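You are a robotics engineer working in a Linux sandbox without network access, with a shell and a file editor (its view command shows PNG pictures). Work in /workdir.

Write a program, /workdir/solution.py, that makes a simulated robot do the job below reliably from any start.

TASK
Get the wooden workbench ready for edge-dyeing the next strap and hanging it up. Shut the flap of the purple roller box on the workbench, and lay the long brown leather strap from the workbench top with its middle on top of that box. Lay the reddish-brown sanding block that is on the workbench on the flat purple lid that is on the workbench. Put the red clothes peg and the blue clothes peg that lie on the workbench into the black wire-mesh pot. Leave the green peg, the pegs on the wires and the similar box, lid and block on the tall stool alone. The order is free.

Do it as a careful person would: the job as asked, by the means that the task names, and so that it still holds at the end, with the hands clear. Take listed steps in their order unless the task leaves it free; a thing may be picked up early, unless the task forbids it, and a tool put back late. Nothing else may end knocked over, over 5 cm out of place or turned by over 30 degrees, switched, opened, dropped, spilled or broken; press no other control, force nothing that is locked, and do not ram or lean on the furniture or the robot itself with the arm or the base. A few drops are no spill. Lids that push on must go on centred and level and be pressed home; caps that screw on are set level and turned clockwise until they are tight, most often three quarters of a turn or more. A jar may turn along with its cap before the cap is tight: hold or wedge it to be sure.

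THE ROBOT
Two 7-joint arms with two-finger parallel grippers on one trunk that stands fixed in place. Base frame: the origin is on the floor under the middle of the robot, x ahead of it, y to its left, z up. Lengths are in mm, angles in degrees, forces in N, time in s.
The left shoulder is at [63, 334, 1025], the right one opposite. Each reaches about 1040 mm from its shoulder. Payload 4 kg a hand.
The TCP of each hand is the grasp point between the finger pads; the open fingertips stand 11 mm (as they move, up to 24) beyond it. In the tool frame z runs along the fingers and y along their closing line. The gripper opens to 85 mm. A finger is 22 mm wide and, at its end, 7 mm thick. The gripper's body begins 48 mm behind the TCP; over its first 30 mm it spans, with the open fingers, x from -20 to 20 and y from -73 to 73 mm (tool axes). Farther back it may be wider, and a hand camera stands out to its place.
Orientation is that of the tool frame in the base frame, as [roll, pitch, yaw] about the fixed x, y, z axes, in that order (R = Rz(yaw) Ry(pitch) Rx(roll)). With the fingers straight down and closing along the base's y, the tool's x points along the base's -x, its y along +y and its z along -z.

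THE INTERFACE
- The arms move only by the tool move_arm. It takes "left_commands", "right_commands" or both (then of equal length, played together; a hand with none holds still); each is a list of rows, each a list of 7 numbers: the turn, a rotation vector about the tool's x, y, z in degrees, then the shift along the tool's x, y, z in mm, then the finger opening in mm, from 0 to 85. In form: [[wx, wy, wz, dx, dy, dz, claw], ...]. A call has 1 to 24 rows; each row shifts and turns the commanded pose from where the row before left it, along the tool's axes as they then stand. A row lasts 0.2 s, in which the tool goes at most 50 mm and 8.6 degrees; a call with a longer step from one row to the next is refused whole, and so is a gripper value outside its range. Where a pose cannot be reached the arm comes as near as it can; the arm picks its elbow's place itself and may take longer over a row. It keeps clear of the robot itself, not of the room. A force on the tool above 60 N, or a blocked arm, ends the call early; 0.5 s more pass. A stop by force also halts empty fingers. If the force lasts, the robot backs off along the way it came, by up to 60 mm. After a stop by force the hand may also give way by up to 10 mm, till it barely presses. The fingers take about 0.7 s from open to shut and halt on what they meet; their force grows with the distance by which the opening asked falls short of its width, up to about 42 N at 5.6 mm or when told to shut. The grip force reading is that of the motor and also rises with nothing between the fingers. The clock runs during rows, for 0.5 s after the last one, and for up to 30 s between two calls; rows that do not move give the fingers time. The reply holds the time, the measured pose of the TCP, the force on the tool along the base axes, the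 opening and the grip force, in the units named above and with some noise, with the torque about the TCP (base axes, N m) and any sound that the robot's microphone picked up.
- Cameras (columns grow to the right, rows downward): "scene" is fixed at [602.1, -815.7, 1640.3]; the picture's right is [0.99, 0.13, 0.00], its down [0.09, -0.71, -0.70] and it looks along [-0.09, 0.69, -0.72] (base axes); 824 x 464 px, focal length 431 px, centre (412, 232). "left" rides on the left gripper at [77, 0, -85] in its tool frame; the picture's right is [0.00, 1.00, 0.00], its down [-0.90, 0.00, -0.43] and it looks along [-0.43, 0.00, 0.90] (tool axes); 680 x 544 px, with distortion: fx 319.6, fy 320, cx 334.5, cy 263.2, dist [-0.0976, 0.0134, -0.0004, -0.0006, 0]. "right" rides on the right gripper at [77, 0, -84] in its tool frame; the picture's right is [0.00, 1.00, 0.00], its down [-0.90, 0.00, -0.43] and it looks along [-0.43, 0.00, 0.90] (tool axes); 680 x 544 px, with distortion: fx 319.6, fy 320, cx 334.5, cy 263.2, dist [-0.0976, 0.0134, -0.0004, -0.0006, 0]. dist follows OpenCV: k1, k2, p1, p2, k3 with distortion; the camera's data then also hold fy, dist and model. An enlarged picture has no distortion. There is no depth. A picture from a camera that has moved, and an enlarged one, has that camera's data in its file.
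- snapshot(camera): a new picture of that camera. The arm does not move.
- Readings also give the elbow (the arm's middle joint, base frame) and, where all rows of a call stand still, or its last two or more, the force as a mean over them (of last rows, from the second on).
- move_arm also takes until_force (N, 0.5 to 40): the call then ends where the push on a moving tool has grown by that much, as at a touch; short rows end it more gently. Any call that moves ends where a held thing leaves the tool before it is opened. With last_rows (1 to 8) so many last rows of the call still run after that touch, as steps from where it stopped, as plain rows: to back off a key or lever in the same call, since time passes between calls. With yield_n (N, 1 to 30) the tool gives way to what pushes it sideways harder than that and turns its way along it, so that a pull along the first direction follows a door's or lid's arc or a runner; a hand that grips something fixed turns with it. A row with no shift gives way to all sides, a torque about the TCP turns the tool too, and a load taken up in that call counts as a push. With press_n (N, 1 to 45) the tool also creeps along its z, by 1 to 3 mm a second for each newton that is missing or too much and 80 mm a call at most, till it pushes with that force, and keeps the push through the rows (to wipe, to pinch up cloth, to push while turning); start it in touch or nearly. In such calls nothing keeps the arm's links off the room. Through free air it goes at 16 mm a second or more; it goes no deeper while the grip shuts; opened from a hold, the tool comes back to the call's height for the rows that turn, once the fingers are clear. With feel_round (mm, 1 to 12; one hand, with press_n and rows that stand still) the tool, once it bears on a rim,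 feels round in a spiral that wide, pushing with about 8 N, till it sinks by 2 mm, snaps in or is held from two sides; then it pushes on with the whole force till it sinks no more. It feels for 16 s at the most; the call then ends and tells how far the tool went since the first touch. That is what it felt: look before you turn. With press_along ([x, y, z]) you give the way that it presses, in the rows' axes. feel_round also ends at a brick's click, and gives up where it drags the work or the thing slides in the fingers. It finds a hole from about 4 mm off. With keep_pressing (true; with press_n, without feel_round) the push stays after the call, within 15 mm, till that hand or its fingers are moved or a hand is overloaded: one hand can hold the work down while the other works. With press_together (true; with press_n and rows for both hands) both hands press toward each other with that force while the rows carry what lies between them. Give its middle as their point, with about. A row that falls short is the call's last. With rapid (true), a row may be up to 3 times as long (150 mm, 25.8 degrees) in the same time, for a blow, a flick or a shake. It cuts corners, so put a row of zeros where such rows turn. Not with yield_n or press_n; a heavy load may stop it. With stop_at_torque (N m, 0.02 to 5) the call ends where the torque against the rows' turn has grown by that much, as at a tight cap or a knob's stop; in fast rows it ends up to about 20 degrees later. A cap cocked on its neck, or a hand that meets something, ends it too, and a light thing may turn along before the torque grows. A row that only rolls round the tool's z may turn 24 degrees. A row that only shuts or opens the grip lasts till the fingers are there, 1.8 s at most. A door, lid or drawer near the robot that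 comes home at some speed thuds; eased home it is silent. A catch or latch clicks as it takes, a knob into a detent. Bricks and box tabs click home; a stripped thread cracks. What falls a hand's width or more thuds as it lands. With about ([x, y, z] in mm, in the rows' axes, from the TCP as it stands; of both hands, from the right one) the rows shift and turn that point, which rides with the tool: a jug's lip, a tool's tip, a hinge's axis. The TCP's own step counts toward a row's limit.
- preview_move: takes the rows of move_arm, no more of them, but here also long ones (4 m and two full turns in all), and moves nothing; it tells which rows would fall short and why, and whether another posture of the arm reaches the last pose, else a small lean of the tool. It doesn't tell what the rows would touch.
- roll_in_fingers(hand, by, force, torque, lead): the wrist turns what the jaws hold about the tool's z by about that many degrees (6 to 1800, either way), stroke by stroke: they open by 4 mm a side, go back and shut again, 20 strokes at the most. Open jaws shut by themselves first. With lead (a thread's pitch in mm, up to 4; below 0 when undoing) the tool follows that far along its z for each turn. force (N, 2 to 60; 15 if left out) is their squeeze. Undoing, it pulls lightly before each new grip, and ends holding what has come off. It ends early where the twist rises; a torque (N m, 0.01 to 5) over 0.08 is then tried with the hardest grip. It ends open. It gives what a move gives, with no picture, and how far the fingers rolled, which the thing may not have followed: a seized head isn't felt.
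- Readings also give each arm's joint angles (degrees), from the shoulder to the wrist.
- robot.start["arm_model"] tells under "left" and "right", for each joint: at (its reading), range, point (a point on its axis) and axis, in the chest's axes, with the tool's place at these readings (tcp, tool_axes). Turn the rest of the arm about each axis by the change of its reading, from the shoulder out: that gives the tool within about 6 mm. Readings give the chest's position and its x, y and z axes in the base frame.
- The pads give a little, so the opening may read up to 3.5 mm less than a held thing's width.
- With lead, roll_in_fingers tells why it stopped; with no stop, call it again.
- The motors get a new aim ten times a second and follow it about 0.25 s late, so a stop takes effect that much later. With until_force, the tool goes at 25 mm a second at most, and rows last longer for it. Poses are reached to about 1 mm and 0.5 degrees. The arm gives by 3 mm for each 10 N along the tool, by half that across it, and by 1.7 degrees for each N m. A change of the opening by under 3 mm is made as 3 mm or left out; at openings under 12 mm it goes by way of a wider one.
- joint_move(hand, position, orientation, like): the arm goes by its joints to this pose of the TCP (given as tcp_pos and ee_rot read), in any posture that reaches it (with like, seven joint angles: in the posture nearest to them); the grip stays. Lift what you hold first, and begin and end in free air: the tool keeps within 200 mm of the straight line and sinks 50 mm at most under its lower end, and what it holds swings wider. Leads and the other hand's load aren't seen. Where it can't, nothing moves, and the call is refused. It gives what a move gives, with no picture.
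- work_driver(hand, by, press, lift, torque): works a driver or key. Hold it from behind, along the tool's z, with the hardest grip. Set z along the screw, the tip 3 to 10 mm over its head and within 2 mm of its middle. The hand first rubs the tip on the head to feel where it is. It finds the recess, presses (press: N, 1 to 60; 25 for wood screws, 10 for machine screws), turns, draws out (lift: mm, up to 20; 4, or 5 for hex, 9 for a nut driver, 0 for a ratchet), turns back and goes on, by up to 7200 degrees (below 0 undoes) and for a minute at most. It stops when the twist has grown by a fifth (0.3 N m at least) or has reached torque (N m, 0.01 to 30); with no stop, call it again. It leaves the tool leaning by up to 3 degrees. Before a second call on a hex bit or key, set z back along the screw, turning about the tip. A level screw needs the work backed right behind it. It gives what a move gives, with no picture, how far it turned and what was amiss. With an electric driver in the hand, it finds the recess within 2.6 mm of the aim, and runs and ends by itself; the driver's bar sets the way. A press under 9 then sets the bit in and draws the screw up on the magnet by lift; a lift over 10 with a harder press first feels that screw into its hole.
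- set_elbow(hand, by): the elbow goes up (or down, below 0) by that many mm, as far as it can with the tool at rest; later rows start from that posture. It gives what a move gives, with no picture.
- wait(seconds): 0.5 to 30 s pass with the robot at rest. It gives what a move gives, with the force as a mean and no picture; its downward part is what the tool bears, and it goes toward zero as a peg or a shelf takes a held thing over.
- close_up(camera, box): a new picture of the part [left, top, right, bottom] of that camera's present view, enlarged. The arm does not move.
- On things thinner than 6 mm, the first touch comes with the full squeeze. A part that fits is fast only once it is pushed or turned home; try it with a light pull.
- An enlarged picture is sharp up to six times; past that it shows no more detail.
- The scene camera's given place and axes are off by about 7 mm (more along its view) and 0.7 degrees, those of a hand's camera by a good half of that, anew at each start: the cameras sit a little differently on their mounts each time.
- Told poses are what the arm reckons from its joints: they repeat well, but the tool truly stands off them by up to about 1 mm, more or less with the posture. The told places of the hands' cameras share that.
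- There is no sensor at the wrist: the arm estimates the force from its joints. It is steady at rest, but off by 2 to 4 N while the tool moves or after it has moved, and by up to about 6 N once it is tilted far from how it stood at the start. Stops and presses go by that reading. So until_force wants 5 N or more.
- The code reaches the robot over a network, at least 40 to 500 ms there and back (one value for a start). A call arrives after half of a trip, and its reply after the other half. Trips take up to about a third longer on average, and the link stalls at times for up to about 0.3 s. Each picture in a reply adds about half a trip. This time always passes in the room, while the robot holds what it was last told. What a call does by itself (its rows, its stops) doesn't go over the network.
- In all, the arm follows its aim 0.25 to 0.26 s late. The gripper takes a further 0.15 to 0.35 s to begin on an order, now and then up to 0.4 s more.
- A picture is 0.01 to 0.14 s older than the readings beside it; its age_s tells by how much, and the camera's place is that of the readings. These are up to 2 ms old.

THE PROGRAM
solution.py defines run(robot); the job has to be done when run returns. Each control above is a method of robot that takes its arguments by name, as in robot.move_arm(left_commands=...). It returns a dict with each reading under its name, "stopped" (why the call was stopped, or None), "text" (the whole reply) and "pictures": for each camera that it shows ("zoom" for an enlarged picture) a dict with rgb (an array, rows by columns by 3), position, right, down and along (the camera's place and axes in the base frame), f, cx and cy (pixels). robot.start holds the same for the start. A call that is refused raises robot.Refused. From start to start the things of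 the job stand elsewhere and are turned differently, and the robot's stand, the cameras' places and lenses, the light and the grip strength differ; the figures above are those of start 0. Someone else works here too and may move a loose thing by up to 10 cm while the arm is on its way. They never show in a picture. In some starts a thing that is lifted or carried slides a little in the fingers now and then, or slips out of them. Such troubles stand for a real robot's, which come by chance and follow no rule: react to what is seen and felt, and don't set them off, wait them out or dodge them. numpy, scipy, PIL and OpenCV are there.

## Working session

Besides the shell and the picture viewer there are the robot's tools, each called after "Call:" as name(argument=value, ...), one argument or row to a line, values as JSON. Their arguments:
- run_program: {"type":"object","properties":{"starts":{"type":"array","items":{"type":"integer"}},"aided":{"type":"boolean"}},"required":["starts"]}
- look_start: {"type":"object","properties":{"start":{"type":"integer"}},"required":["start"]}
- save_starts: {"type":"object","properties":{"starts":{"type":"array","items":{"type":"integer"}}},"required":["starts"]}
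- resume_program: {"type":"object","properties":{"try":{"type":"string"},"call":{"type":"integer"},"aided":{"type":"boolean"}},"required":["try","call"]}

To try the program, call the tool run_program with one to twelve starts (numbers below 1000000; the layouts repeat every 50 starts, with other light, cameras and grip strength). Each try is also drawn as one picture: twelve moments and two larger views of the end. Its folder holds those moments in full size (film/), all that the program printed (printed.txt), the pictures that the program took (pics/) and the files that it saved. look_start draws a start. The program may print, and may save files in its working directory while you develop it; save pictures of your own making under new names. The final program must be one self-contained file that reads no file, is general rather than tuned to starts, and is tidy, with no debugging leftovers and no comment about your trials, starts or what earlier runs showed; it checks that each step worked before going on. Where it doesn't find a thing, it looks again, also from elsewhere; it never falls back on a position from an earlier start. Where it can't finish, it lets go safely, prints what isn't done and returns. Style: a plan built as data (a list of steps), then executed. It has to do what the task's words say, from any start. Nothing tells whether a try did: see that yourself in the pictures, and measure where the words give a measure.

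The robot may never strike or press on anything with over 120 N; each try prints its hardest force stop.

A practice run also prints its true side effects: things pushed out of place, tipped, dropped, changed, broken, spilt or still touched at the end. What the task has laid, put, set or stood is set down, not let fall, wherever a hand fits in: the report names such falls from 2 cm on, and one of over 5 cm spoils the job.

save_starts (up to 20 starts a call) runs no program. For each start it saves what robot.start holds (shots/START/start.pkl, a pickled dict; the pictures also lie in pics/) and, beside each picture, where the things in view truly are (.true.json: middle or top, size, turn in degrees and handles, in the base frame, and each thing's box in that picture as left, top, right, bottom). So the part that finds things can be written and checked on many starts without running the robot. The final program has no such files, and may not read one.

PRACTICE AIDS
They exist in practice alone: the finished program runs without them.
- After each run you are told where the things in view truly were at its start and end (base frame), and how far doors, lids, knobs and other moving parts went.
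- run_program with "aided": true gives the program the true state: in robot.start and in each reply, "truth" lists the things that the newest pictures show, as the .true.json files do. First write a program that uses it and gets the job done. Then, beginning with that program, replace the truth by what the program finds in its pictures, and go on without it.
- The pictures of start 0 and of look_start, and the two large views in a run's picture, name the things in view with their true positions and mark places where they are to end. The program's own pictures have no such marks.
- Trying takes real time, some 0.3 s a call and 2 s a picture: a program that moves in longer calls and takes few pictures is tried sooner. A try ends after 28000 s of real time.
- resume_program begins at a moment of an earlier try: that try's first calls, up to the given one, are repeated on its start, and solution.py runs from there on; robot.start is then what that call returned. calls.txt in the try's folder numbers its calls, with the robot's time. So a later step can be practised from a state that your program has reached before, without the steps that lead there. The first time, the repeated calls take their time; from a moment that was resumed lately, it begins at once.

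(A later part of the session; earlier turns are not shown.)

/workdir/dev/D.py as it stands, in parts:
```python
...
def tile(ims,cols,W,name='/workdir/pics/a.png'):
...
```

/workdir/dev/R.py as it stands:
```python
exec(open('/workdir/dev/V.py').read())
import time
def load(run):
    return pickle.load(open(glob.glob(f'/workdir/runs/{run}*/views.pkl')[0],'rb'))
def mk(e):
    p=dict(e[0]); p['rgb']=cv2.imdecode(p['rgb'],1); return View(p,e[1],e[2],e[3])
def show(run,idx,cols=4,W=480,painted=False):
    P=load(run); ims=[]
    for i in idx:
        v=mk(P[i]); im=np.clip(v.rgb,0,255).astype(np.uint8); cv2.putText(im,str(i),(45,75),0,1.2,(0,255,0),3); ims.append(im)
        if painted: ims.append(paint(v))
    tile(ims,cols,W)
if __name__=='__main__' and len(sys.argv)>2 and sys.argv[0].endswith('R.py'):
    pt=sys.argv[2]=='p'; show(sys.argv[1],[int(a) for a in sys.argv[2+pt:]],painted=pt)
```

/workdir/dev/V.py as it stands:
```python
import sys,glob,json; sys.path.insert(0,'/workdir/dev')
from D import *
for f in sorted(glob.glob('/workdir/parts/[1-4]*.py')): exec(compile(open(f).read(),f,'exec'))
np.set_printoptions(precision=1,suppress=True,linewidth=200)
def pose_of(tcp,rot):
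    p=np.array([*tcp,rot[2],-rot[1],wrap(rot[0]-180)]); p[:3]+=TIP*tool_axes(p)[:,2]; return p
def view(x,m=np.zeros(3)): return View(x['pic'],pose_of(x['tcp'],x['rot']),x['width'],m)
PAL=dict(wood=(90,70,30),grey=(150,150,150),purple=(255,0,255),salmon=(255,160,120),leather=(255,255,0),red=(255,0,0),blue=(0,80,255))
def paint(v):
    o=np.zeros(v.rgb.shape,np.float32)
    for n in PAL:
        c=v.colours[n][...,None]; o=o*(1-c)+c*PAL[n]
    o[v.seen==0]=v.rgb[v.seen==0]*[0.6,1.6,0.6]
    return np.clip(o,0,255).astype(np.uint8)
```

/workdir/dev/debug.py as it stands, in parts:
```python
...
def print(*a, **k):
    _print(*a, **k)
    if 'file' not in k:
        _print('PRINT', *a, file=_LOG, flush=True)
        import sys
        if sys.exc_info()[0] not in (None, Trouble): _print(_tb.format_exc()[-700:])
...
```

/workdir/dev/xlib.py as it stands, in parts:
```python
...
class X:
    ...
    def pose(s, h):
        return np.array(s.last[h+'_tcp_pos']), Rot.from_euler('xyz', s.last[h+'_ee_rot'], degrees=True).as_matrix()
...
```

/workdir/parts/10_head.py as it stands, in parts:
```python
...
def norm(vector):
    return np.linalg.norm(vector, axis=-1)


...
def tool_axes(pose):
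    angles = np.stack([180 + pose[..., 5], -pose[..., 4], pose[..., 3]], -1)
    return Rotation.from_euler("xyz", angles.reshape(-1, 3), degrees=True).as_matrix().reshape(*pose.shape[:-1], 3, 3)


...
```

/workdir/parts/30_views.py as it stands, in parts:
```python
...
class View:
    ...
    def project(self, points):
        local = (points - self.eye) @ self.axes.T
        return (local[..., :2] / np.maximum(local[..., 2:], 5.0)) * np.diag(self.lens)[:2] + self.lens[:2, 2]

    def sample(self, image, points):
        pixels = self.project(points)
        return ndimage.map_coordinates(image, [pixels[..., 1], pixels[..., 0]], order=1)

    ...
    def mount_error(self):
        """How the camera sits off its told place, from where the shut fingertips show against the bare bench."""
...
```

View /workdir/runs/014_start0/film.png

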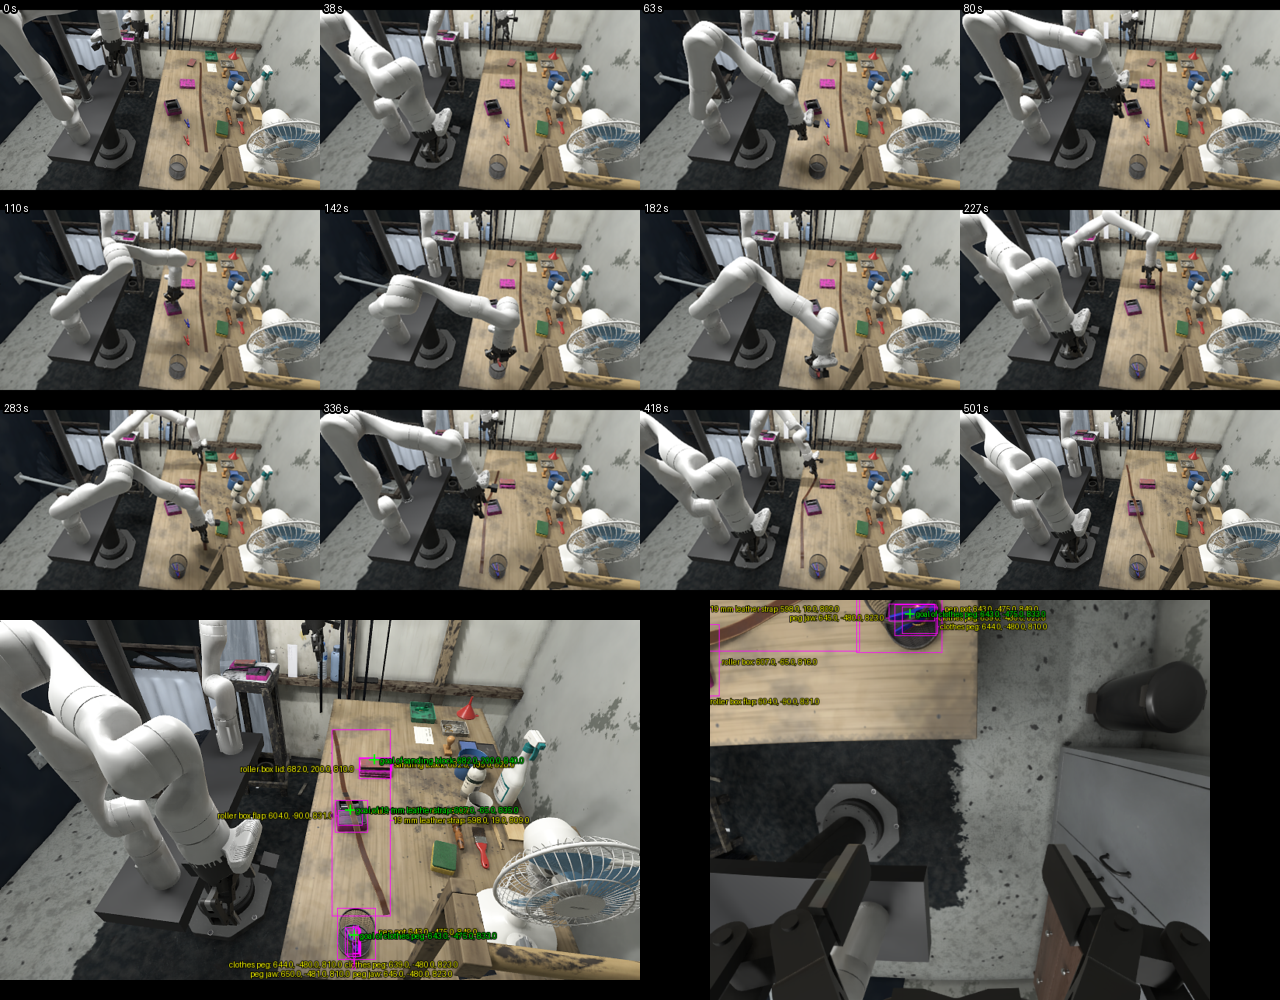

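```bash
cd /workdir; cat > dev/sl.sh <<'E'
#!/bin/sh
# strap part of a log
awk '/==== STEP lay the strap/{f=1} f' /workdir/runs/$1*/log.txt | grep -v -E '^(     fit|view|check_pot|locate (lid|pot|block))' | grep -v 'w8[45]\.[0-9].*w8[45]\.[0-9]' | sed -E 's/np.float64//g; s/  +/ /g; s/\[ /[/g; s/\. /  /g; s/([0-9])\.[0-9]+( |\]|\))/\1\2/g; s/w([0-9]+) F/w\1F/g' | cut -c1-${2:-200}
E
chmod +x dev/sl.sh; awk '/==== STEP lay the strap/{f=1} f' runs/014_start0/log.txt | grep -v -E '^(     fit|view|check_pot|locate (lid|pot|block))' | grep -v 'w8[45]\.[0-9].*w8[45]\.[0-9]' | sed -E 's/np.float64//g; s/  +/ /g; s/\[ /[/g' | cut -c1-210 | head -90
```

```text
==== STEP lay the strap across the roller box
locate box [589.2 -51.6 108.5] floor 800 q0.68 shut
locate red peg [0. 0. 0.] floor 800 q-1.00
take_stock missing [] potted {'blue peg', 'red peg'} on box False strap [776.2 84.9] [800.4 -352. 793.5 522. ] [-437.7 437.7]
plan_lane Lane(place=array([577.2, -51.1, -2.5]), offsets={'left': (380.0), 'right': (-380.0)}, heights={'left': (806.9603331398494), 'right': (806.9603331398494)})
 t251.8 l [764.7 464.6 938.6 -0.7 23.3 -0.3] w52.1 F[-0.7 0.4 0.9] q[-20 44 -13 62] r [429.4 -539.4 1069.7 0. 10.3 0.1] w85.1 F[-0.2 -0.3 -0.2] q[-56 10 -26 88] 
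 t255.5 l [764.7 464.4 872.6 -0.7 23.4 -0.2] w52.1 F[0.3 0.2 1.1] q[-20 47 -13 68] r [429.4 -539.5 1069.5 0. 10.3 0.1] w85.1 F[0. -0.3 -0.2] q[-56 10 -26 88] 
pinch_pose ('left', (380.0), 0.0) [801.8 466.9 804.8 -1.5 24. 0. ] survey [794.3 464.3]
 t260.5 l [800.9 466.9 815.7 -1.2 23.4 -0.2] w52.1 F[-1.7 1.1 1.2] q[-18 55 -12 61] r [429.4 -539.5 1069.5 0. 10.3 0.1] w85.1 F[-0.4 0.1 -0.3] q[-56 10 -26 88] 
 t262.5 l [800.5 466.6 802.7 -1.2 23.4 -0.3] w52.1 F[-0.7 0.8 3.2] q[-18 56 -12 62] r [429.4 -539.5 1069.5 0. 10.3 0.1] w85.1 F[-0.3 0. -0.6] q[-56 10 -26 88] stopped in row 6 (left hand): the force on the tool
 t266.9 l [803.7 464.6 806.1 -1.6 24.3 -0.2] w10.3 F[-0.3 -2. 10.2] q[-18 56 -12 63] r [429.2 -539.6 1069.5 0. 10.3 0.1] w85.1 F[-0.5 0.1 -0.5] q[-56 10 -26 88] 
 t268.8 l [798.9 446.3 841.4 -1.6 23.2 0.2] w10.3 F[0.4 0.7 0.5] q[-16 53 -11 62] r [429.4 -539.5 1069.5 0. 10.3 0.1] w85.1 F[-0.5 0.2 -0.2] q[-56 10 -26 88] 
 t269.9 l [801.4 444.5 849. -1.5 23.9 -0.1] w10.3 F[-1.4 -0.2 0.9] q[-16 52 -11 62] r [429.4 -539.5 1069.5 0. 10.3 0.1] w85.1 F[-0.2 0.3 -0.1] q[-56 10 -26 88] 
 t273.9 l [801.4 444.5 848.8 -1.5 23.9 -0.1] w10.3 F[0.3 -0.1 1.2] q[-16 52 -11 62] r [770. -277.1 943. 2.5 24.2 -0.1] w52.4 F[1.3 0.5 0.2] q[-6 43 -21 66] 
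 t275.7 l [801.4 444.5 848.8 -1.5 23.9 -0.1] w10.3 F[0.3 -0.2 1.2] q[-16 52 -11 62] r [769.7 -276. 939.9 2.6 24.2 -0.1] w52.4 F[1.6 0.1 0.4] q[-5 43 -21 66] 
 t279.4 l [801.4 444.5 848.8 -1.5 23.9 -0.1] w10.3 F[0.3 -0.1 1.2] q[-16 52 -11 62] r [770.3 -275.1 873.5 2.6 24.1 -0.1] w52.4 F[1. 0.2 -0.2] q[-4 46 -19 72] 
pinch_pose ('right', (-380.0), 19.0) [796.4 -275.9 804.8 4.2 24. 0. ] survey [799.4 -294.3]
 t283.3 l [801.4 444.5 848.8 -1.5 23.9 -0.1] w10.3 F[0.3 -0.2 1.3] q[-16 52 -11 62] r [796.3 -274.6 815.3 3.8 23.9 0.3] w52.4 F[0.6 0.1 1.1] q[-4 54 -18 68] 
 t285.5 l [801.3 444.5 848.8 -1.5 23.9 -0.1] w10.3 F[0.1 -0.5 1.4] q[-16 52 -11 62] r [796.9 -274.6 802.9 4.3 24. 0.2] w52.4 F[0.7 -0.6 2.3] q[-4 55 -17 68] stopped in row 6 (right hand): the force on the tool 
 t290.0 l [801.3 442.3 848.7 -1.5 23.9 -0.3] w10.3 F[-0.5 -3.1 0.4] q[-16 52 -11 62] r [799.2 -274.4 806.6 3.9 25. 0.2] w3.0 F[2.1 0.7 10.2] q[-4 54 -17 69] 
 t291.8 l [801.4 444.4 848.8 -1.5 23.9 -0.1] w10.3 F[0. -1.3 0.9] q[-16 52 -11 62] r [792. -253.2 840.3 4.5 23.4 -0.1] w3.0 F[1.4 -0.4 -0.9] q[-2 52 -17 66] 
 t292.8 l [801.4 444.2 848.7 -1.5 23.9 -0.1] w10.3 F[0.1 -1.6 0.7] q[-16 52 -11 62] r [795.1 -254.1 849.4 4.4 23.8 0. ] w3.0 F[0.4 -0.6 -1.2] q[-2 51 -18 65] 
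 t294.1 l [801.7 451.5 846. -0.4 23.9 -0.3] w10.3 F[-0.1 -0.7 1.2] q[-16 53 -11 61] r [797.2 -261.7 848. -0.6 23.8 0.3] w3.0 F[0.9 1.9 0.3] q[-1 51 -15 65] 
 t296.7 l [801.8 451.7 1001.6 -0.5 23.8 -0.2] w10.3 F[-0.9 -0.3 0.5] q[-15 47 -11 44] r [797. -262. 1002.1 -0.6 23.8 0.3] w3.0 F[0.3 2.1 -0.2] q[0 45 -17 49] 
plan_lane Lane(place=array([577.2, -51.1, -2.5]), offsets={'left': (380.0), 'right': (-380.0)}, heights={'left': (806.9603331398494), 'right': (806.9603331398494)})
 t301.2 l [599.4 305.9 1002.3 -2.2 24.1 -13.9] w9.9 F[-0.2 -0.9 1.2] q[-27 19 -25 95] r [568.1 -408.8 1003.4 -2.7 23.9 14.1] w3.0 F[0.8 2.1 0.3] q[-50 20 -38 97] 
 t304.5 l [598.9 305.1 951.3 -2.6 23.9 0. ] w10.3 F[-0.1 -0.3 1.8] q[-6 19 -12 102] r [568.3 -408.2 953.3 -2.4 23.5 0.4] w3.0 F[0. 0.8 -1.3] q[-31 18 -26 105] 
 t310.1 l [600.2 307. 836.4 -2.6 23.8 0. ] w10.3 F[-0.4 -2.2 2.6] q[-2 30 -6 111] r [568.6 -410.2 838.7 -2.7 23.6 0.3] w3.0 F[1.6 1.9 1.5] q[-23 29 -15 115] 
 t312.1 l [601.1 306.4 810. -2.7 24.1 -0.1] w10.3 F[0.3 -4. 5.3] q[-1 33 -4 112] r [569.3 -409.4 809.9 -2.7 23.6 0.4] w3.0 F[0. 3.6 1.5] q[-20 32 -12 116] 
 t314.6 l [601.3 305.9 810.1 -2.8 24.1 -0.3] w40.3 F[-0.8 1.2 2.5] q[-1 33 -5 112] r [569.1 -410.8 810. -2.5 23.7 0.1] w40.3 F[0.2 0.5 -0.2] q[-20 32 -11 117] 
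 t317.5 l [600.9 308.1 937.3 -2.5 23.8 0.1] w40.3 F[-0.5 0.9 1.2] q[-6 21 -11 103] r [569.3 -411.9 938.8 -2.5 23.7 0. ] w40.3 F[0.4 -0.4 0.2] q[-30 19 -24 107] 
 t318.5 l [599.3 308.1 939.9 -2.5 23.8 0.1] w40.3 F[-0.9 1.6 0.6] q[-6 20 -11 103] r [568.4 -409.8 940.4 -2.5 24.2 0.1] w40.3 F[0.8 0.7 1.1] q[-30 19 -24 107] 
locate box [590.4 -59. 110.5] floor 800 q0.61 shut
locate red peg [0. 0. 0.] floor 800 q-1.00
take_stock missing [] potted {'blue peg', 'red peg'} on box False strap [544.7 -73.8] [566.7 -500.1 599.9 349.3] [-427.6 427.6]
locate box [589.9 -57.9 109. ] floor 800 q0.60 shut
locate red peg [0. 0. 0.] floor 800 q-1.00
take_stock missing [] potted {'blue peg', 'red peg'} on box False strap [544.9 -73.8] [567. -500.1 600.8 349.2] [-427.5 427.5]
plan_lane Lane(place=array([577.9, -57.4, -2.5]), offsets={'left': (380.0), 'right': (-380.0)}, heights={'left': (806.9603331398494), 'right': (806.9603331398494)})
 t354.5 l [572.5 303.8 939.8 -3. 24. 0. ] w52.4 F[-0.5 0. 2.1] q[-11 18 -17 108] r [431.1 -539.3 1070.7 -0.1 10.1 0.3] w85.1 F[0.3 -1.1 0.1] q[-58 11 -29 87] 
 t358.9 l [572.7 303.4 875.8 -3. 24. 0. ] w52.4 F[-0.3 0.9 1.2] q[-6 23 -12 114] r [431.2 -539.3 1070.7 -0.1 10. 0.3] w85.1 F[0.3 -0.6 -0.1] q[-58 11 -29 87] 
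PRINT lay the strap across the roller box: the strap is not where it was
 t361.1 l [571.8 303. 940.6 -3. 24. 0. ] w52.4 F[-0.6 0.8 1.1] q[-10 17 -17 108] r [431.2 -539.3 1070.6 -0.1 10. 0.3] w85.1 F[0.2 -0.4 0.3] q[-58 11 -29 87] 
locate box [589.7 -58.3 109. ] floor 800 q0.59 shut
locate red peg [0. 0. 0.] floor 800 q-1.00
take_stock missing [] potted {'blue peg', 'red peg'} on box False strap [544.7 -74.8] [567. -500.1 600.1 347.3] [-426.5 426.5]
locate box [590. -57.6 110. ] floor 800 q0.60 shut
locate red peg [0. 0. 0.] floor 800 q-1.00
take_stock missing [] potted {'blue peg', 'red peg'} on box False strap [544.8 -74.9] [566.9 -498.2 600. 345.2] [-424.5 424.5]
plan_lane Lane(place=array([578.1, -57.1, -2.5]), offsets={'left': (380.0), 'right': (-380.0)}, heights={'left': (806.9603331398494), 'right': (806.9603331398494)})
 t398.4 l [571.9 302.5 939.3 -2.5 24.2 0.1] w52.4 F[-1.4 0.7 1.9] q[-13 18 -21 108] r [429.7 -538.1 1070.9 -0.1 10.2 0.2] w85.1 F[-0.8 -0.3 0.3] q[-69 12 -44 87] 
 t402.0 l [572.6 302. 874.3 -2.6 24.2 0.1] w52.4 F[0.4 0.8 1.4] q[-7 24 -14 114] r [429.7 -538.2 1070.8 -0.1 10.2 0.2] w85.1 F[-0.5 -0.3 0.2] q[-69 12 -44 87] 
pinch_pose ('left', (380.0), 0.0) [600.7 253.5 804.8 -8. 24. 0. ] survey [600.1 300.7]
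 t406.9 l [601.1 253. 816.1 -7.9 24. 0.1] w52.4 F[-0.8 0.8 0.9] q[1 33 -8 111] r [429.7 -538.1 1070.8 -0.1 10.2 0.2] w85.1 F[-0.3 -0.1 0.2] q[-69 12 -44 87] 
 t408.8 l [601.8 253.5 802.8 -8.3 24. 0.1] w52.4 F[-0.3 0.9 3.1] q[2 35 -7 111] r [429.7 -538.2 1070.8 -0.1 10.2 0.2] w85.1 F[-0.4 -0.1 0.3] q[-69 12 -44 87] stopped in row 6 (left hand): the force on the tool 
 t416.1 l [603.1 250.1 806.3 -8. 24.5 -0.4] w4.9 F[-0.9 -1. 10.5] q[2 34 -7 112] r [429.5 -538.3 1070.8 -0.1 10.2 0.2] w85.1 F[-0.4 -0.1 0.1] q[-69 12 -44 87] 
 t417.9 l [595.6 233.3 844.5 -8.4 23.8 0.5] w3.4 F[-0.9 0.9 1.3] q[4 30 -9 110] r [429.7 -538.2 1070.8 -0.1 10.2 0.2] w85.1 F[-0.5 0.8 0.3] q[-69 12 -43 87] 
 t419.1 l [598. 232.1 849.6 -7.6 24. 0. ] w3.4 F[-0.9 0.1 1. ] q[3 29 -10 109] r [429.7 -538.2 1070.8 -0.1 10.2 0.2] w85.1 F[-0.5 0.7 0. ] q[-69 12 -43 87] 
 t421.2 l [598.1 232. 849.7 -7.7 24. 0. ] w3.4 F[-0.7 0.2 0.9] q[3 29 -10 109] r [539.5 -431.9 941.6 0. 24. 0.2] w52.4 F[1.4 -0.3 0.6] q[-47 19 -39 110] 
 t422.3 l [598. 231.9 849.6 -7.7 24. 0. ] w3.4 F[-0.7 0. 1. ] q[3 29 -10 109] r [540.2 -435.7 939.7 -0.1 24.2 0.2] w52.4 F[0.8 -0.4 0.1] q[-48 19 -39 110] 
 t425.9 l [598. 232. 849.6 -7.7 24. 0. ] w3.4 F[-0.7 0. 1. ] q[3 29 -10 109] r [540.6 -435.2 873.5 -0.1 24.2 0.3] w52.4 F[0.2 -1. 0. ] q[-40 25 -30 116] 
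pinch_pose ('right', (-380.0), 19.0) [574.5 -427.3 804.8 6.5 24. 0. ] survey [568.7 -453.7]
 t430.1 l [598. 231.9 849.6 -7.7 24. 0. ] w3.4 F[-0.6 0. 0.9] q[3 29 -10 109] r [575. -428. 816.4 6.4 23.9 0.3] w52.4 F[-0.5 0.5 0.3] q[-35 35 -26 113] 
 t432.1 l [598. 232. 849.6 -7.7 24. 0. ] w3.4 F[-0.9 -0.1 1. ] q[3 29 -10 109] r [576.2 -427.8 803.1 6.3 24. 0.3] w52.4 F[0.2 0.6 2. ] q[-33 36 -24 114] stopped in row 6 (right hand): the force on the tool chan
 t436.4 l [597.9 231.9 849.7 -7.6 24. 0. ] w4.2 F[-1. -0.6 1. ] q[3 29 -10 109] r [577.7 -427.6 806.7 6.8 24.8 -0.4] w8.7 F[0.5 0.6 9.8] q[-32 35 -23 114] 
 t438.4 l [598. 231.9 849.6 -7.7 24. 0. ] w3.4 F[-0.9 -0.2 1. ] q[3 29 -10 109] r [570.4 -405.1 843.6 6.1 23.3 0.2] w8.4 F[0.4 0.2 0.1] q[-33 31 -27 113] 
 t439.4 l [598. 231.9 849.6 -7.6 24. 0. ] w3.4 F[-0.9 -0.2 0.9] q[3 29 -10 109] r [571.2 -405.7 850.2 6.6 23.8 0.2] w8.4 F[1.6 0. 0.9] q[-34 30 -28 113] 
 t442.3 l [601.1 260. 848.8 -2.2 24.2 -1. ] w3.4 F[-0.6 -13.4 1.4] q[1 29 -8 110] r [574.3 -433.6 846.4 -1.9 24. 1.5] w9.1 F[0. 14.5 -1. ] q[-33 30 -24 112] 
 t443.8 l [601.5 263.2 848.2 -2.2 24.2 -0.8] w4.2 F[-0.2 -21.2 1.2] q[1 29 -8 110] r [574.3 -437.7 847.6 -2. 24. 0.2] w4.6 F[1.5 22.5 -0.3] q[-31 30 -22 112] 
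 t445.0 l [601.2 265.5 847.8 -2.1 24.2 -0.6] w4.6 F[-0.6 -26.6 1.5] q[1 29 -8 110] r [575. -440.3 848.9 -2. 23.9 0.4] w3.0 F[1.5 27.7 0. ] q[-32 30 -23 112] 
 t447.6 l [602.2 264.5 1002.3 -2.4 23.5 0.2] w4.2 F[0. -23.9 0.4] q[-3 17 -15 94] r [573.2 -440.1 1002.1 -2.1 24.1 0.1] w3.0 F[2. 24.5 -1.8] q[-41 17 -33 98] 
plan_lane Lane(place=array([578.1, -57.1, -2.5]), offsets={'left': (380.0), 'right': (-380.0)}, heights={'left': (806.9603331398494), 'right': (806.9603331398494)})
 t449.5 l [597.2 297. 1003.3 -2.4 23.4 -14.3] w4.2 F[-1.2 -28. 1.8] q[-25 19 -24 95] r [567.8 -411.6 1002.7 -2.7 23.6 14.2] w3.0 F[0.7 27.8 -0.5] q[-54 22 -43 96] 
locate box [608.9 -58.1 99.5] floor 800 q0.67 shut
plan_lane Lane(place=array([620.3, -53.5, 17.5]), offsets={'left': (380.0), 'right': (-380.0)}, heights={'left': (806.9603331398494), 'right': (847.9603331398494)})
 t454.6 l [525.9 292.7 1003.8 18. 25.5 -14.1] w4.9 F[8.2 -26.7 1.6] q[-18 5 -19 113] r [730.9 -389.3 1002.8 17.3 23.6 14.8] w3.0 F[-9.3 28.2 -0.8] q[-32 48 -39 52] 
locate box [607.9 -57.6 104. ] floor 800 q0.34 shut
 t458.1 l [521.3 286.9 954.8 17.6 24.3 -0.8] w4.9 F[8.5 -28.3 1.8] q[0 11 -15 113] r [733.6 -393.2 951.7 17.7 24. 0.2] w3.0 F[-9.1 28.1 0.3] q[-27 41 -31 70] 
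 t464.4 l [528.8 272.7 843. 17. 24.8 -4. ] w3.4 F[3.3 -11. 1.9] q[10 23 -3 123] r [731.9 -387.5 866.7 17.7 23.6 1.5] w3.0 F[-4.1 11.6 -1.5] q[-27 47 -31 76] stopped in row 24 (left hand): the arm was blocked; t
PRINT lay the strap across the roller box: carrying the strap was stopped: stopped in row 24 (left hand): the arm was blocked; the commanded pose is now the measured one
bare_spot left [528.8 272.7 809.8 17. 24.8 -4. ]
bare_spot right [731.9 -367.5 809.8 17.7 23.6 1.5]
 t466.1 l [528.9 272.4 939.9 17.1 24.8 -3.9] w3.4 F[2.9 -11. 0.8] q[-4 13 -20 115] r [731.7 -387.2 940.2 17.7 23.7 1.4] w3.0 F[-4.3 11.8 -0.6] q[-27 42 -32 70] 
 t467.1 l [528. 276.6 948.8 17.1 24.7 -3.4] w3.0 F[2.7 -5.2 1.5] q[-4 12 -21 114] r [733. -373.6 950.3 17.5 23.7 0.8] w3.0 F[-1.6 4.9 0.2] q[-25 41 -31 70] 
 t472.7 l [528.3 276.2 835.4 17.1 24.8 -3.6] w3.0 F[1.3 -3.2 2.4] q[13 24 0 124] r [733.7 -371.3 834. 17.6 23.7 1.1] w3.0 F[-0.5 4.3 0.6] q[-24 48 -28 79] 
 t474.6 l [528. 275. 813.4 17. 24.9 -4. ] w3.4 F[0.7 0.4 9.7] q[20 27 10 126] r [732.1 -369. 810.9 18. 23.7 1.4] w3.0 F[-1.4 2.8 2.8] q[-24 50 -27 80] 
 t478.0 l [528.4 274.1 816.3 17.1 24.9 -4.2] w28.5 F[-0.3 0.2 2.2] q[19 27 8 125] r [731.7 -368.4 811.4 17.9 23.8 1.5] w28.5 F[-0.1 0.4 0.3] q[-24 50 -27 80] 
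 t480.0 l [528.4 273.6 932.2 16.9 24.7 -3.8] w28.5 F[0.2 0.2 1.9] q[-3 14 -19 115] r [731.8 -369.4 939.5 17.9 23.7 1.5] w28.1 F[-0.7 0.3 0.3] q[-25 42 -31 71] 
 t481.1 l [527.6 273.9 939.5 17.1 24.5 -4.2] w28.5 F[0.2 0.2 1.4] q[-4 13 -20 115] r [731.9 -369.2 940. 17.9 23.8 1.5] w28.1 F[-0.8 0.6 0.4] q[-25 42 -31 71] 
locate box [607.5 -54.4 98.5] floor 800 q0.37 shut
```

```bash
cd /workdir && tail -12 runs/014_start0/log.txt | grep -E 'take_stock|locate box' | cut -c1-200; grep -E '^view|^pinch_pose|^PRINT|^take_stock' runs/014_start0/log.txt | cut -c1-22 | tail -50 | tr '\n' ';'; python3 - <<'E'
exec(open('/workdir/dev/R.py').read())
P=load('014_start0'); print(len(P))
for i in (50,58,len(P)-1):
    for t in P[i][5]:
        if 'strap' in t['name']: print(i,t)
E
```

```text
locate box [607.5 -54.4  98.5] floor 800 q0.37 shut
take_stock missing [] potted {'blue peg', 'red peg'} on box True strap [597.6 -26.1] [ 730.3 -393.9  517.9  356.6] [-391.2  391.2]
pinch_pose ('right', n;view 43 left [('ng blo;view 44 right [('ng bl;view 45 left [('ng blo;view 46 right [('ng bl;view 47 left [('ng blo;view 48 right [('ng bl;view 49 left [('ng blo;view 50 right [('ng bl;take_stock missing [] ;view 51 left [('ng blo;view 52 right [('ng bl;view 53 left [('ng blo;view 54 right [('ng bl;view 55 left [('ng blo;view 56 right [('ng bl;take_stock missing [] ;view 57 left [('ng blo;PRINT lay the strap ac;view 58 left [('ng blo;view 59 right [('ng bl;view 60 left [('ng blo;view 61 right [('ng bl;view 62 left [('ng blo;view 63 right [('ng bl;take_stock missing [] ;view 64 left [('ng blo;view 65 right [('ng bl;view 66 left [('ng blo;view 67 right [('ng bl;view 68 left [('ng blo;view 69 right [('ng bl;take_stock missing [] ;view 70 left [('ng blo;pinch_pose ('left', np;view 71 right [('ng bl;pinch_pose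 ('right', n;view 72 left [('ng blo;view 73 right [('ng bl;view 74 left [('ng blo;view 75 right [('ng bl;PRINT lay the strap ac;view 76 left [('ng blo;view 77 right [('ng bl;view 78 left [('ng blo;view 79 right [('ng bl;view 80 left [('ng blo;view 81 right [('ng bl;take_stock missing [] ;PRINT all steps are do;82
50 {'name': '19 mm leather strap', 'centre': [567.0, -64.0, 808.0], 'corners': [[597.0, 369.0, 804.0], [557.0, -498.0, 801.0], [576.0, -497.0, 801.0], [616.0, 367.0, 804.0]], 'top_z': 839.0, 'own_corners': [[542.0, -214.0, 801.0], [576.0, -497.0, 801.0], [616.0, 367.0, 804.0], [597.0, 369.0, 804.0]], 'lies_open': 1.0}
58 {'name': '19 mm leather strap', 'centre': [567.0, -64.0, 808.0], 'corners': [[597.0, 369.0, 804.0], [557.0, -498.0, 801.0], [576.0, -497.0, 801.0], [616.0, 367.0, 804.0]], 'top_z': 839.0, 'own_corners': [[542.0, -214.0, 801.0], [576.0, -497.0, 801.0], [616.0, 367.0, 804.0], [597.0, 369.0, 804.0]], 'lies_open': 1.0}
81 {'name': '19 mm leather strap', 'centre': [598.0, 19.0, 809.0], 'corners': [[507.0, 444.0, 805.0], [488.0, 440.0, 805.0], [715.0, -397.0, 801.0], [733.0, -391.0, 801.0]], 'top_z': 839.0, 'own_corners': [[620.0, -134.0, 827.0], [733.0, -391.0, 801.0], [507.0, 444.0, 805.0], [488.0, 440.0, 805.0]], 'lies_open': 1.0}
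```

```bash
cd /workdir && python3 dev/R.py 014_start0 p 49 57 70 78 80 79
```

```text
(no output)
```

View /workdir/pics/a.png

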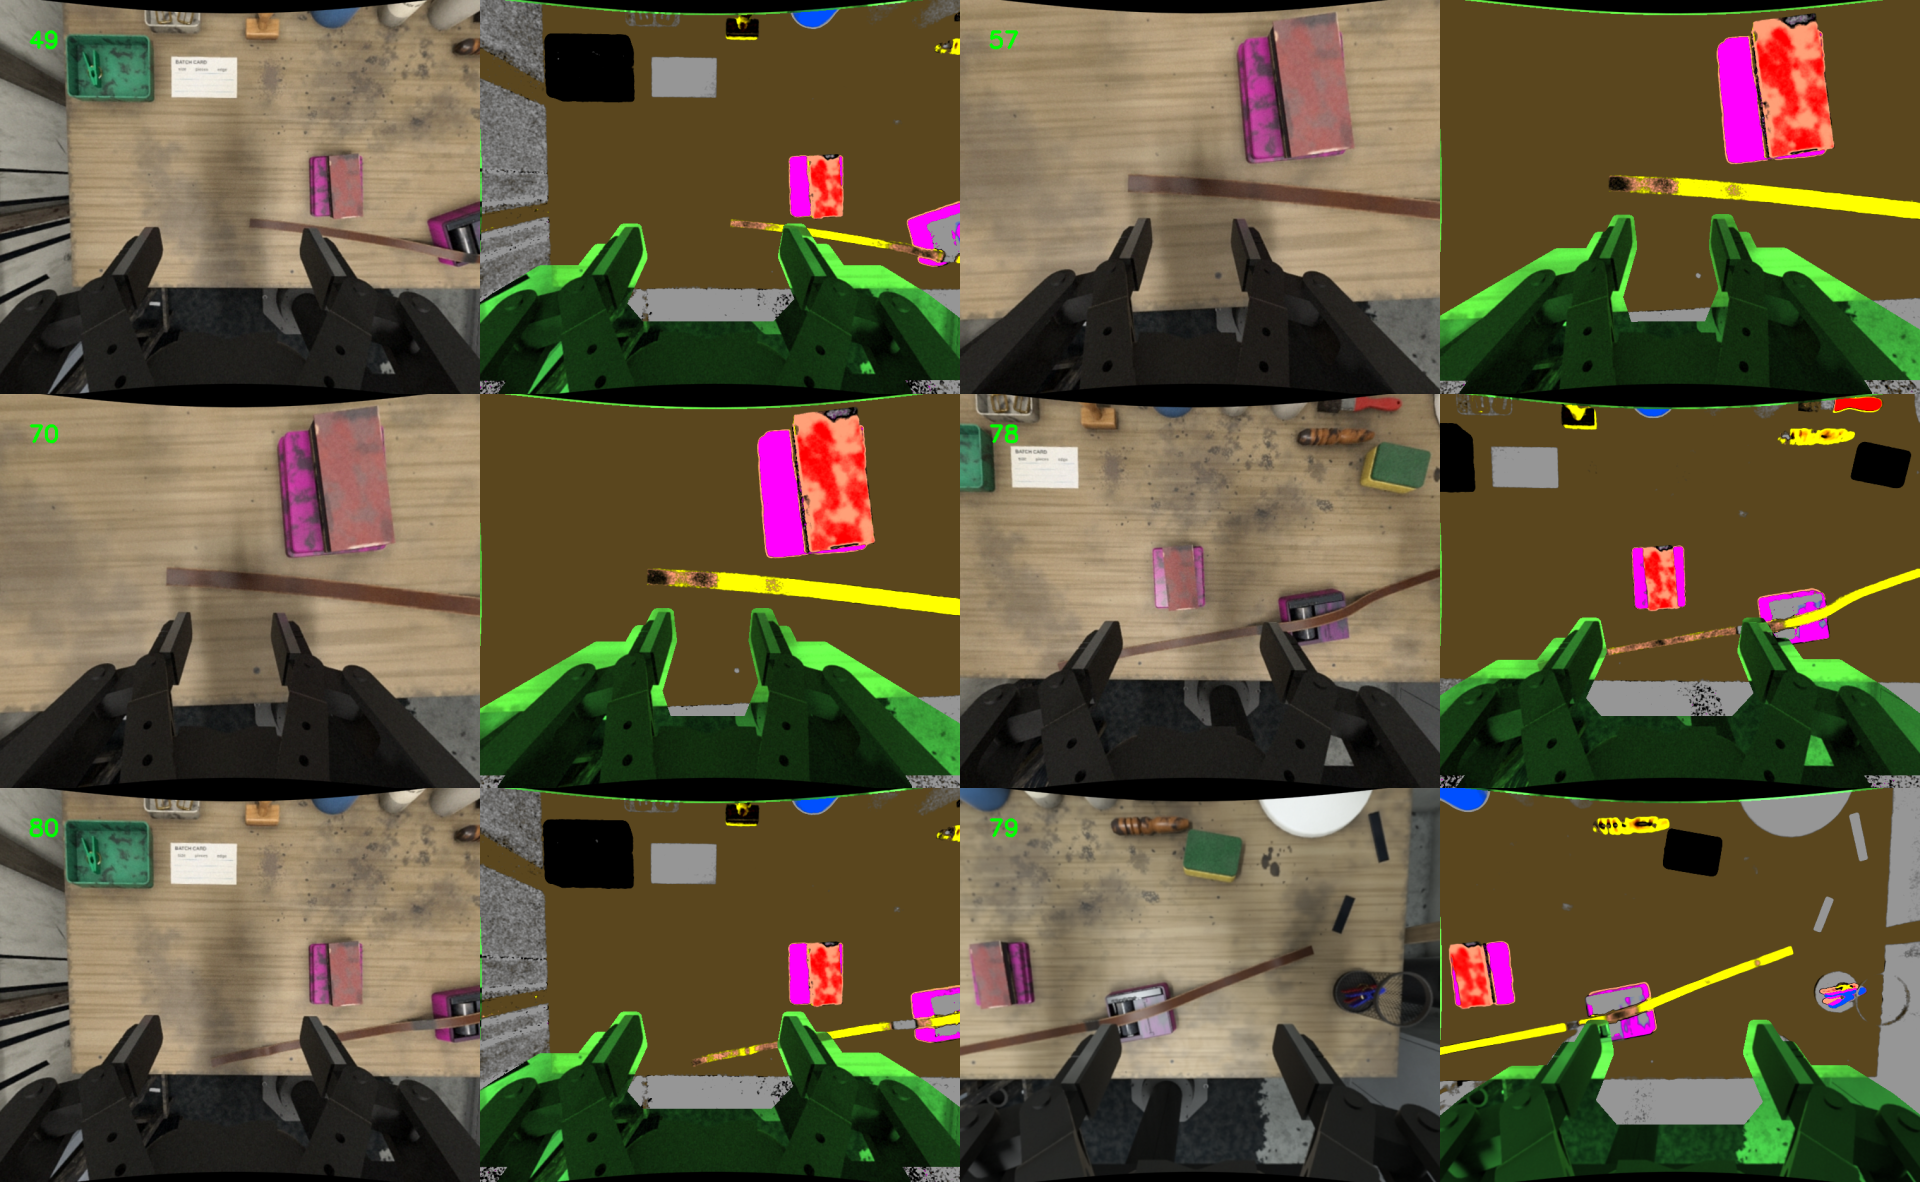

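```bash
cd /workdir && cat > dev/st.py <<'E'
exec(open('/workdir/dev/R.py').read())
T=[];W=[]
runs=[r.split('/')[-2] for r in sorted(glob.glob('/workdir/runs/01[014]_*/views.pkl'))]
for run in runs:
    P=load(run); tt=[]
    for i,e in enumerate(P[:6]+P[-14:]):
        s=[t for t in e[5] or [] if t['name']=='19 mm leather strap']
        if not s or e[2]<30: continue
        v=mk(e); c=np.array(s[0]['own_corners'])
        # left end, first 70 mm
        endL=(c[2]+c[3])/2; d=c[2]-c[3]; d=np.array([-d[1],d[0],0])/norm(d); d*=-np.sign(d[1])
        pts=endL+np.arange(10,70,3)[:,None]*d; pts[:,2]=802
        if endL[2]>806: continue
        ok=v.sample(v.seen,pts)>0.99
        t=np.array([v.sample(v.tones[...,k],pts) for k in range(3)]).T[ok]
        if len(t): tt.append(t)
    tt=np.concatenate(tt); T.append(tt)
    print(run,len(tt),'red',np.percentile(tt[:,0],[2,10,50,98]).round(2).tolist(),'blue',np.percentile(tt[:,1],[2,50,90,98]).round(2).tolist(),'light',np.percentile(tt[:,2],[2,50,90,98]).round(2).tolist())
T=np.concatenate(T); im=np.full((500,1000,3),255,np.uint8)
for r,b,l in T:
    cv2.circle(im,(int(150+r*800),int(350-b*800)),1,(200,0,0),-1); cv2.circle(im,(int(650+r*800),int(100-l*300)),1,(0,0,200),-1)
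for x in np.arange(-0.1,0.41,0.1):
    for o in (150,650): cv2.line(im,(int(o+x*800),0),(int(o+x*800),499),(180,180,180) if abs(x)>.01 else (0,0,0))
    cv2.line(im,(0,int(350-x*800)),(499,int(350-x*800)),(180,180,180) if abs(x)>.01 else (0,0,0))
for l in (0,-.25,-.5,-.75,-1): cv2.line(im,(500,int(100-l*300)),(999,int(100-l*300)),(180,180,180) if l else (0,0,0))
tile([im],1,1000)
E
python3 dev/st.py
```

```text
010_start1 160 red [0.08, 0.12, 0.2, 0.26] blue [-0.08, -0.01, 0.1, 0.12] light [-0.86, -0.66, -0.43, -0.36]
011_start0 180 red [0.18, 0.21, 0.25, 0.29] blue [-0.1, -0.02, 0.03, 0.05] light [-1.38, -0.82, -0.74, -0.7]
011_start2 214 red [0.01, 0.07, 0.24, 0.28] blue [-0.07, -0.01, 0.05, 0.09] light [-1.21, -0.78, -0.47, -0.17]
011_start8 200 red [0.21, 0.23, 0.26, 0.28] blue [-0.1, -0.04, 0.01, 0.03] light [-0.86, -0.82, -0.77, -0.73]
011_start9 200 red [0.22, 0.24, 0.26, 0.29] blue [-0.11, -0.04, 0.01, 0.03] light [-0.89, -0.82, -0.79, -0.77]
014_start0 140 red [0.02, 0.05, 0.11, 0.27] blue [-0.06, 0.1, 0.13, 0.15] light [-0.88, -0.74, -0.31, -0.18]
014_start13 200 red [0.16, 0.19, 0.24, 0.29] blue [-0.06, -0.01, 0.05, 0.07] light [-1.23, -0.82, -0.65, -0.58]
014_start8 160 red [0.2, 0.23, 0.26, 0.28] blue [-0.07, -0.03, 0.02, 0.04] light [-1.18, -0.83, -0.76, -0.73]
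014_start9 160 red [0.16, 0.18, 0.25, 0.29] blue [-0.08, -0.01, 0.05, 0.08] light [-1.18, -0.83, -0.64, -0.56]
```

View /workdir/pics/a.png

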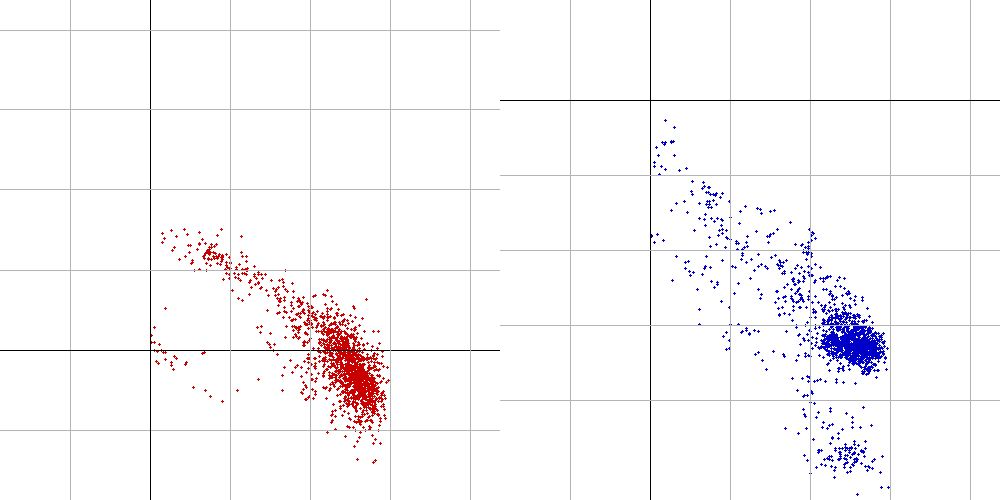

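```bash
cd /workdir && grep -B62 'does not go into' runs/014_start8/log.txt | grep -v "     fit purple" | sed -E 's/l \[[^]]*\] w[0-9.]* F\[[^]]*\] q\[[^]]*\] r/r/; s/^(view [0-9]+).*(\(.pen pot[^)]*\)).*/\1 \2/; s/  +/ /g' | cut -c1-170 | head -34; python3 - <<'E'
exec(open('/workdir/dev/R.py').read())
ims=[]
for run,idx in (('014_start13',[6,7,8,9]),('011_start2',[6,7,8]),('014_start0',[6])):
  P=load(run)
  for i in idx:
    v=mk(P[i]); c=np.round(v.project(v.pose[:3]+tool_axes(v.pose)@[11,0,0])).astype(int)
    im=np.clip(v.rgb[c[1]-45:c[1]+45,c[0]-60:c[0]+60],0,255).astype(np.uint8)
    try: m=str(v.mount_error())
    except Trouble: m='fail'
    im=cv2.resize(im,None,fx=3,fy=3); cv2.putText(im,f'{run} {i} {m}',(3,18),0,0.5,(0,255,0),2); ims.append(im)
tile(ims,4,360)
E
```

```text
 fit grey 98.0 [714.5 -34. 0. ] -> [714. -34. 0.] q0.67
choose right [713.5 -36.5 872.3 -90. 0. 3. ] cost 3.6 clear [109.6]
 t143.9 r [713.2 -37.3 910.9 -90. -0.6 4. ] w26.7 F[ 0.4 2.8 -1.5] q[25 64 10 17] 
view 24 ('pen pot', [714, -34, 849], -98.0)
 fit red 13.0 [ 791.4 -300.9 287.5] -> [ 791.4 -300.9 287.5] q0.47
 fit grey 98.0 [714. -34. 0.] -> [714. -33. 0.] q0.58
choose right [713.5 -35.5 872.3 -90. 0. 3. ] cost 3.6 clear [108.6]
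 t144.9 r [713.2 -36.1 907.3 -90. -0.6 4.1] w26.7 F[-0.1 2.8 -1.2] q[26 64 10 18] 
 t147.3 r [713.3 -36.4 871.4 -90. -0. 3.2] w26.7 F[-0.8 2. -0.5] q[26 66 10 22] 
view 25 ('pen pot', [714, -34, 849], -98.0)
 fit red 13.0 [ 791.4 -300.9 287.5] -> [ 791.4 -300.9 288. ] q0.09
 fit grey 98.0 [714. -33. 0.] -> [713.5 -33.5 0. ] q0.28
locate pot [715. 8.5 0. ] floor 800 q0.44
 t149.8 r [714.4 -36. 938.2 -89.9 -0.9 5.7] w26.7 F[0. 0.9 1.2] q[26 63 10 16] 
choose right [714.4 6. 872.2 -90. 0. 6. ] cost 7.2 clear [74.4]
 t150.8 r [714.7 4.9 940.2 -89.9 -1.6 8.8] w26.7 F[-0.8 0.6 0.6] q[29 63 10 15] 
view 26 ('pen pot', [714, -34, 849], -98.0)
 fit red 13.0 [ 791.4 -300.9 287.5] -> [ 791.4 -300.9 287.5] q0.38
 fit grey 98.0 [715. 8.5 0. ] -> [714.5 -34. 0. ] q0.61
locate pot [714.5 -34. 0. ] floor 800 q0.61
choose right [714. -36.5 872.3 -90. 0. 3. ] cost 3.6 clear [109.5]
 t152.3 r [713.9 -37.1 941.7 -89.9 -1. 5.8] w26.7 F[-0.9 0.6 1.2] q[26 62 10 17] 
view 27 ('pen pot', [714, -34, 849], -98.0)
 fit red 13.0 [ 791.4 -300.9 287.5] -> [ 791.5 -301.4 287.5] q0.42
 fit grey 98.0 [714.5 -34. 0. ] -> [714. -33.5 0. ] q0.67
choose right [713.5 -35.5 872.3 -90. 0. 3. ] cost 3.6 clear [108.6]
 t154.6 r [713.5 -36.5 911. -90. -0.8 4.4] w26.7 F[-0.8 2.4 1.2] q[26 64 9 19] 
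view 28 ('pen pot', [714, -34, 849], -98.0)
 fit red 13.0 [ 791.5 -301.4 287.5] -> [ 791.8 -300.8 287.5] q0.47
 fit grey 98.0 [714. -33.5 0. ] -> [714. -33.5 0. ] q0.58
choose right [713. -36. 872.2 -90. 0. 3. ] cost 3.6 clear [109.2]
 t155.6 r [713.8 -36.7 906.5 -90. -0.5 4. ] w26.7 F[-0.3 3.3 0.9] q[26 65 10 18] 
 t158.0 r [713.9 -36.6 870.4 -90. -0. 3.1] w26.7 F[ 0.1 1.5 -1.7] q[26 66 10 21] 
view 29 ('pen pot', [714, -34, 849], -98.0)
```

View /workdir/pics/a.png

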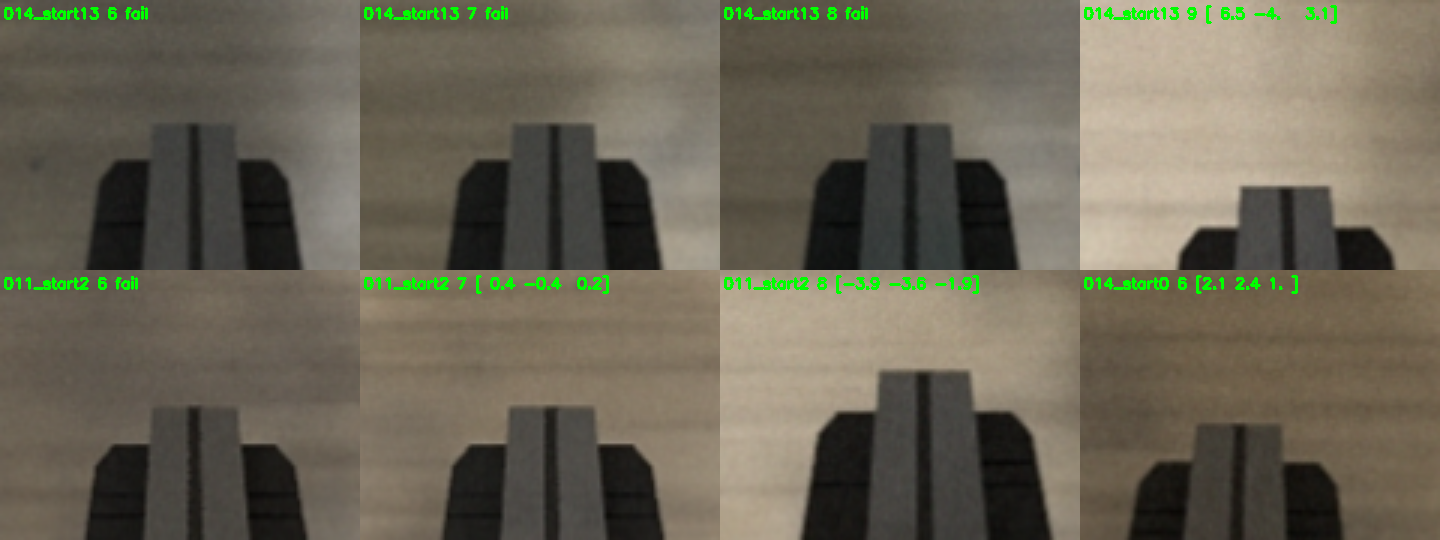

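```bash
cd /workdir && python3 dev/R.py 014_start8 p 24 25; grep -h -A3 -E 'view' runs/01[014]*/log.txt | grep -E '^     fit grey' | awk '{print $NF}' | sort | uniq -c | awk '{printf "%s:%s ",$2,$1}'; for r in runs/01[014]*; do grep -A4 -E ' 8[67][0-9]\.[0-9]? +-?[0-9. -]*\] w26' $r/log.txt | grep 'fit grey' | awk '{printf "%s ",$NF}'; echo $r; done
```

```text
q0.26:1 q0.27:1 q0.28:3 q0.30:1 q0.31:1 q0.32:1 q0.34:1 q0.36:1 q0.37:1 q0.38:2 q0.44:1 q0.47:2 q0.50:1 q0.51:4 q0.52:1 q0.53:3 q0.54:4 q0.55:5 q0.56:6 q0.57:4 q0.58:7 q0.59:1 q0.60:4 q0.61:5 q0.62:4 q0.63:2 q0.64:4 q0.65:4 q0.66:2 q0.67:5 q0.68:6 q0.69:4 q0.70:3 q0.71:4 q0.72:2 q0.73:4 q0.74:2 q0.75:1 q0.76:2 q0.77:2 q0.79:1 q0.82:1 q0.58 q0.47 runs/010_start1
q0.44 q0.53 runs/011_start0
q0.53 q0.59 runs/011_start2
q0.34 runs/011_start8
q0.67 q0.54 runs/011_start9
q0.38 q0.52 runs/014_start0
q0.47 q0.38 runs/014_start13
q0.36 q0.28 q0.28 q0.27 q0.30 q0.31 q0.32 q0.26 runs/014_start8
q0.65 q0.50 runs/014_start9
```

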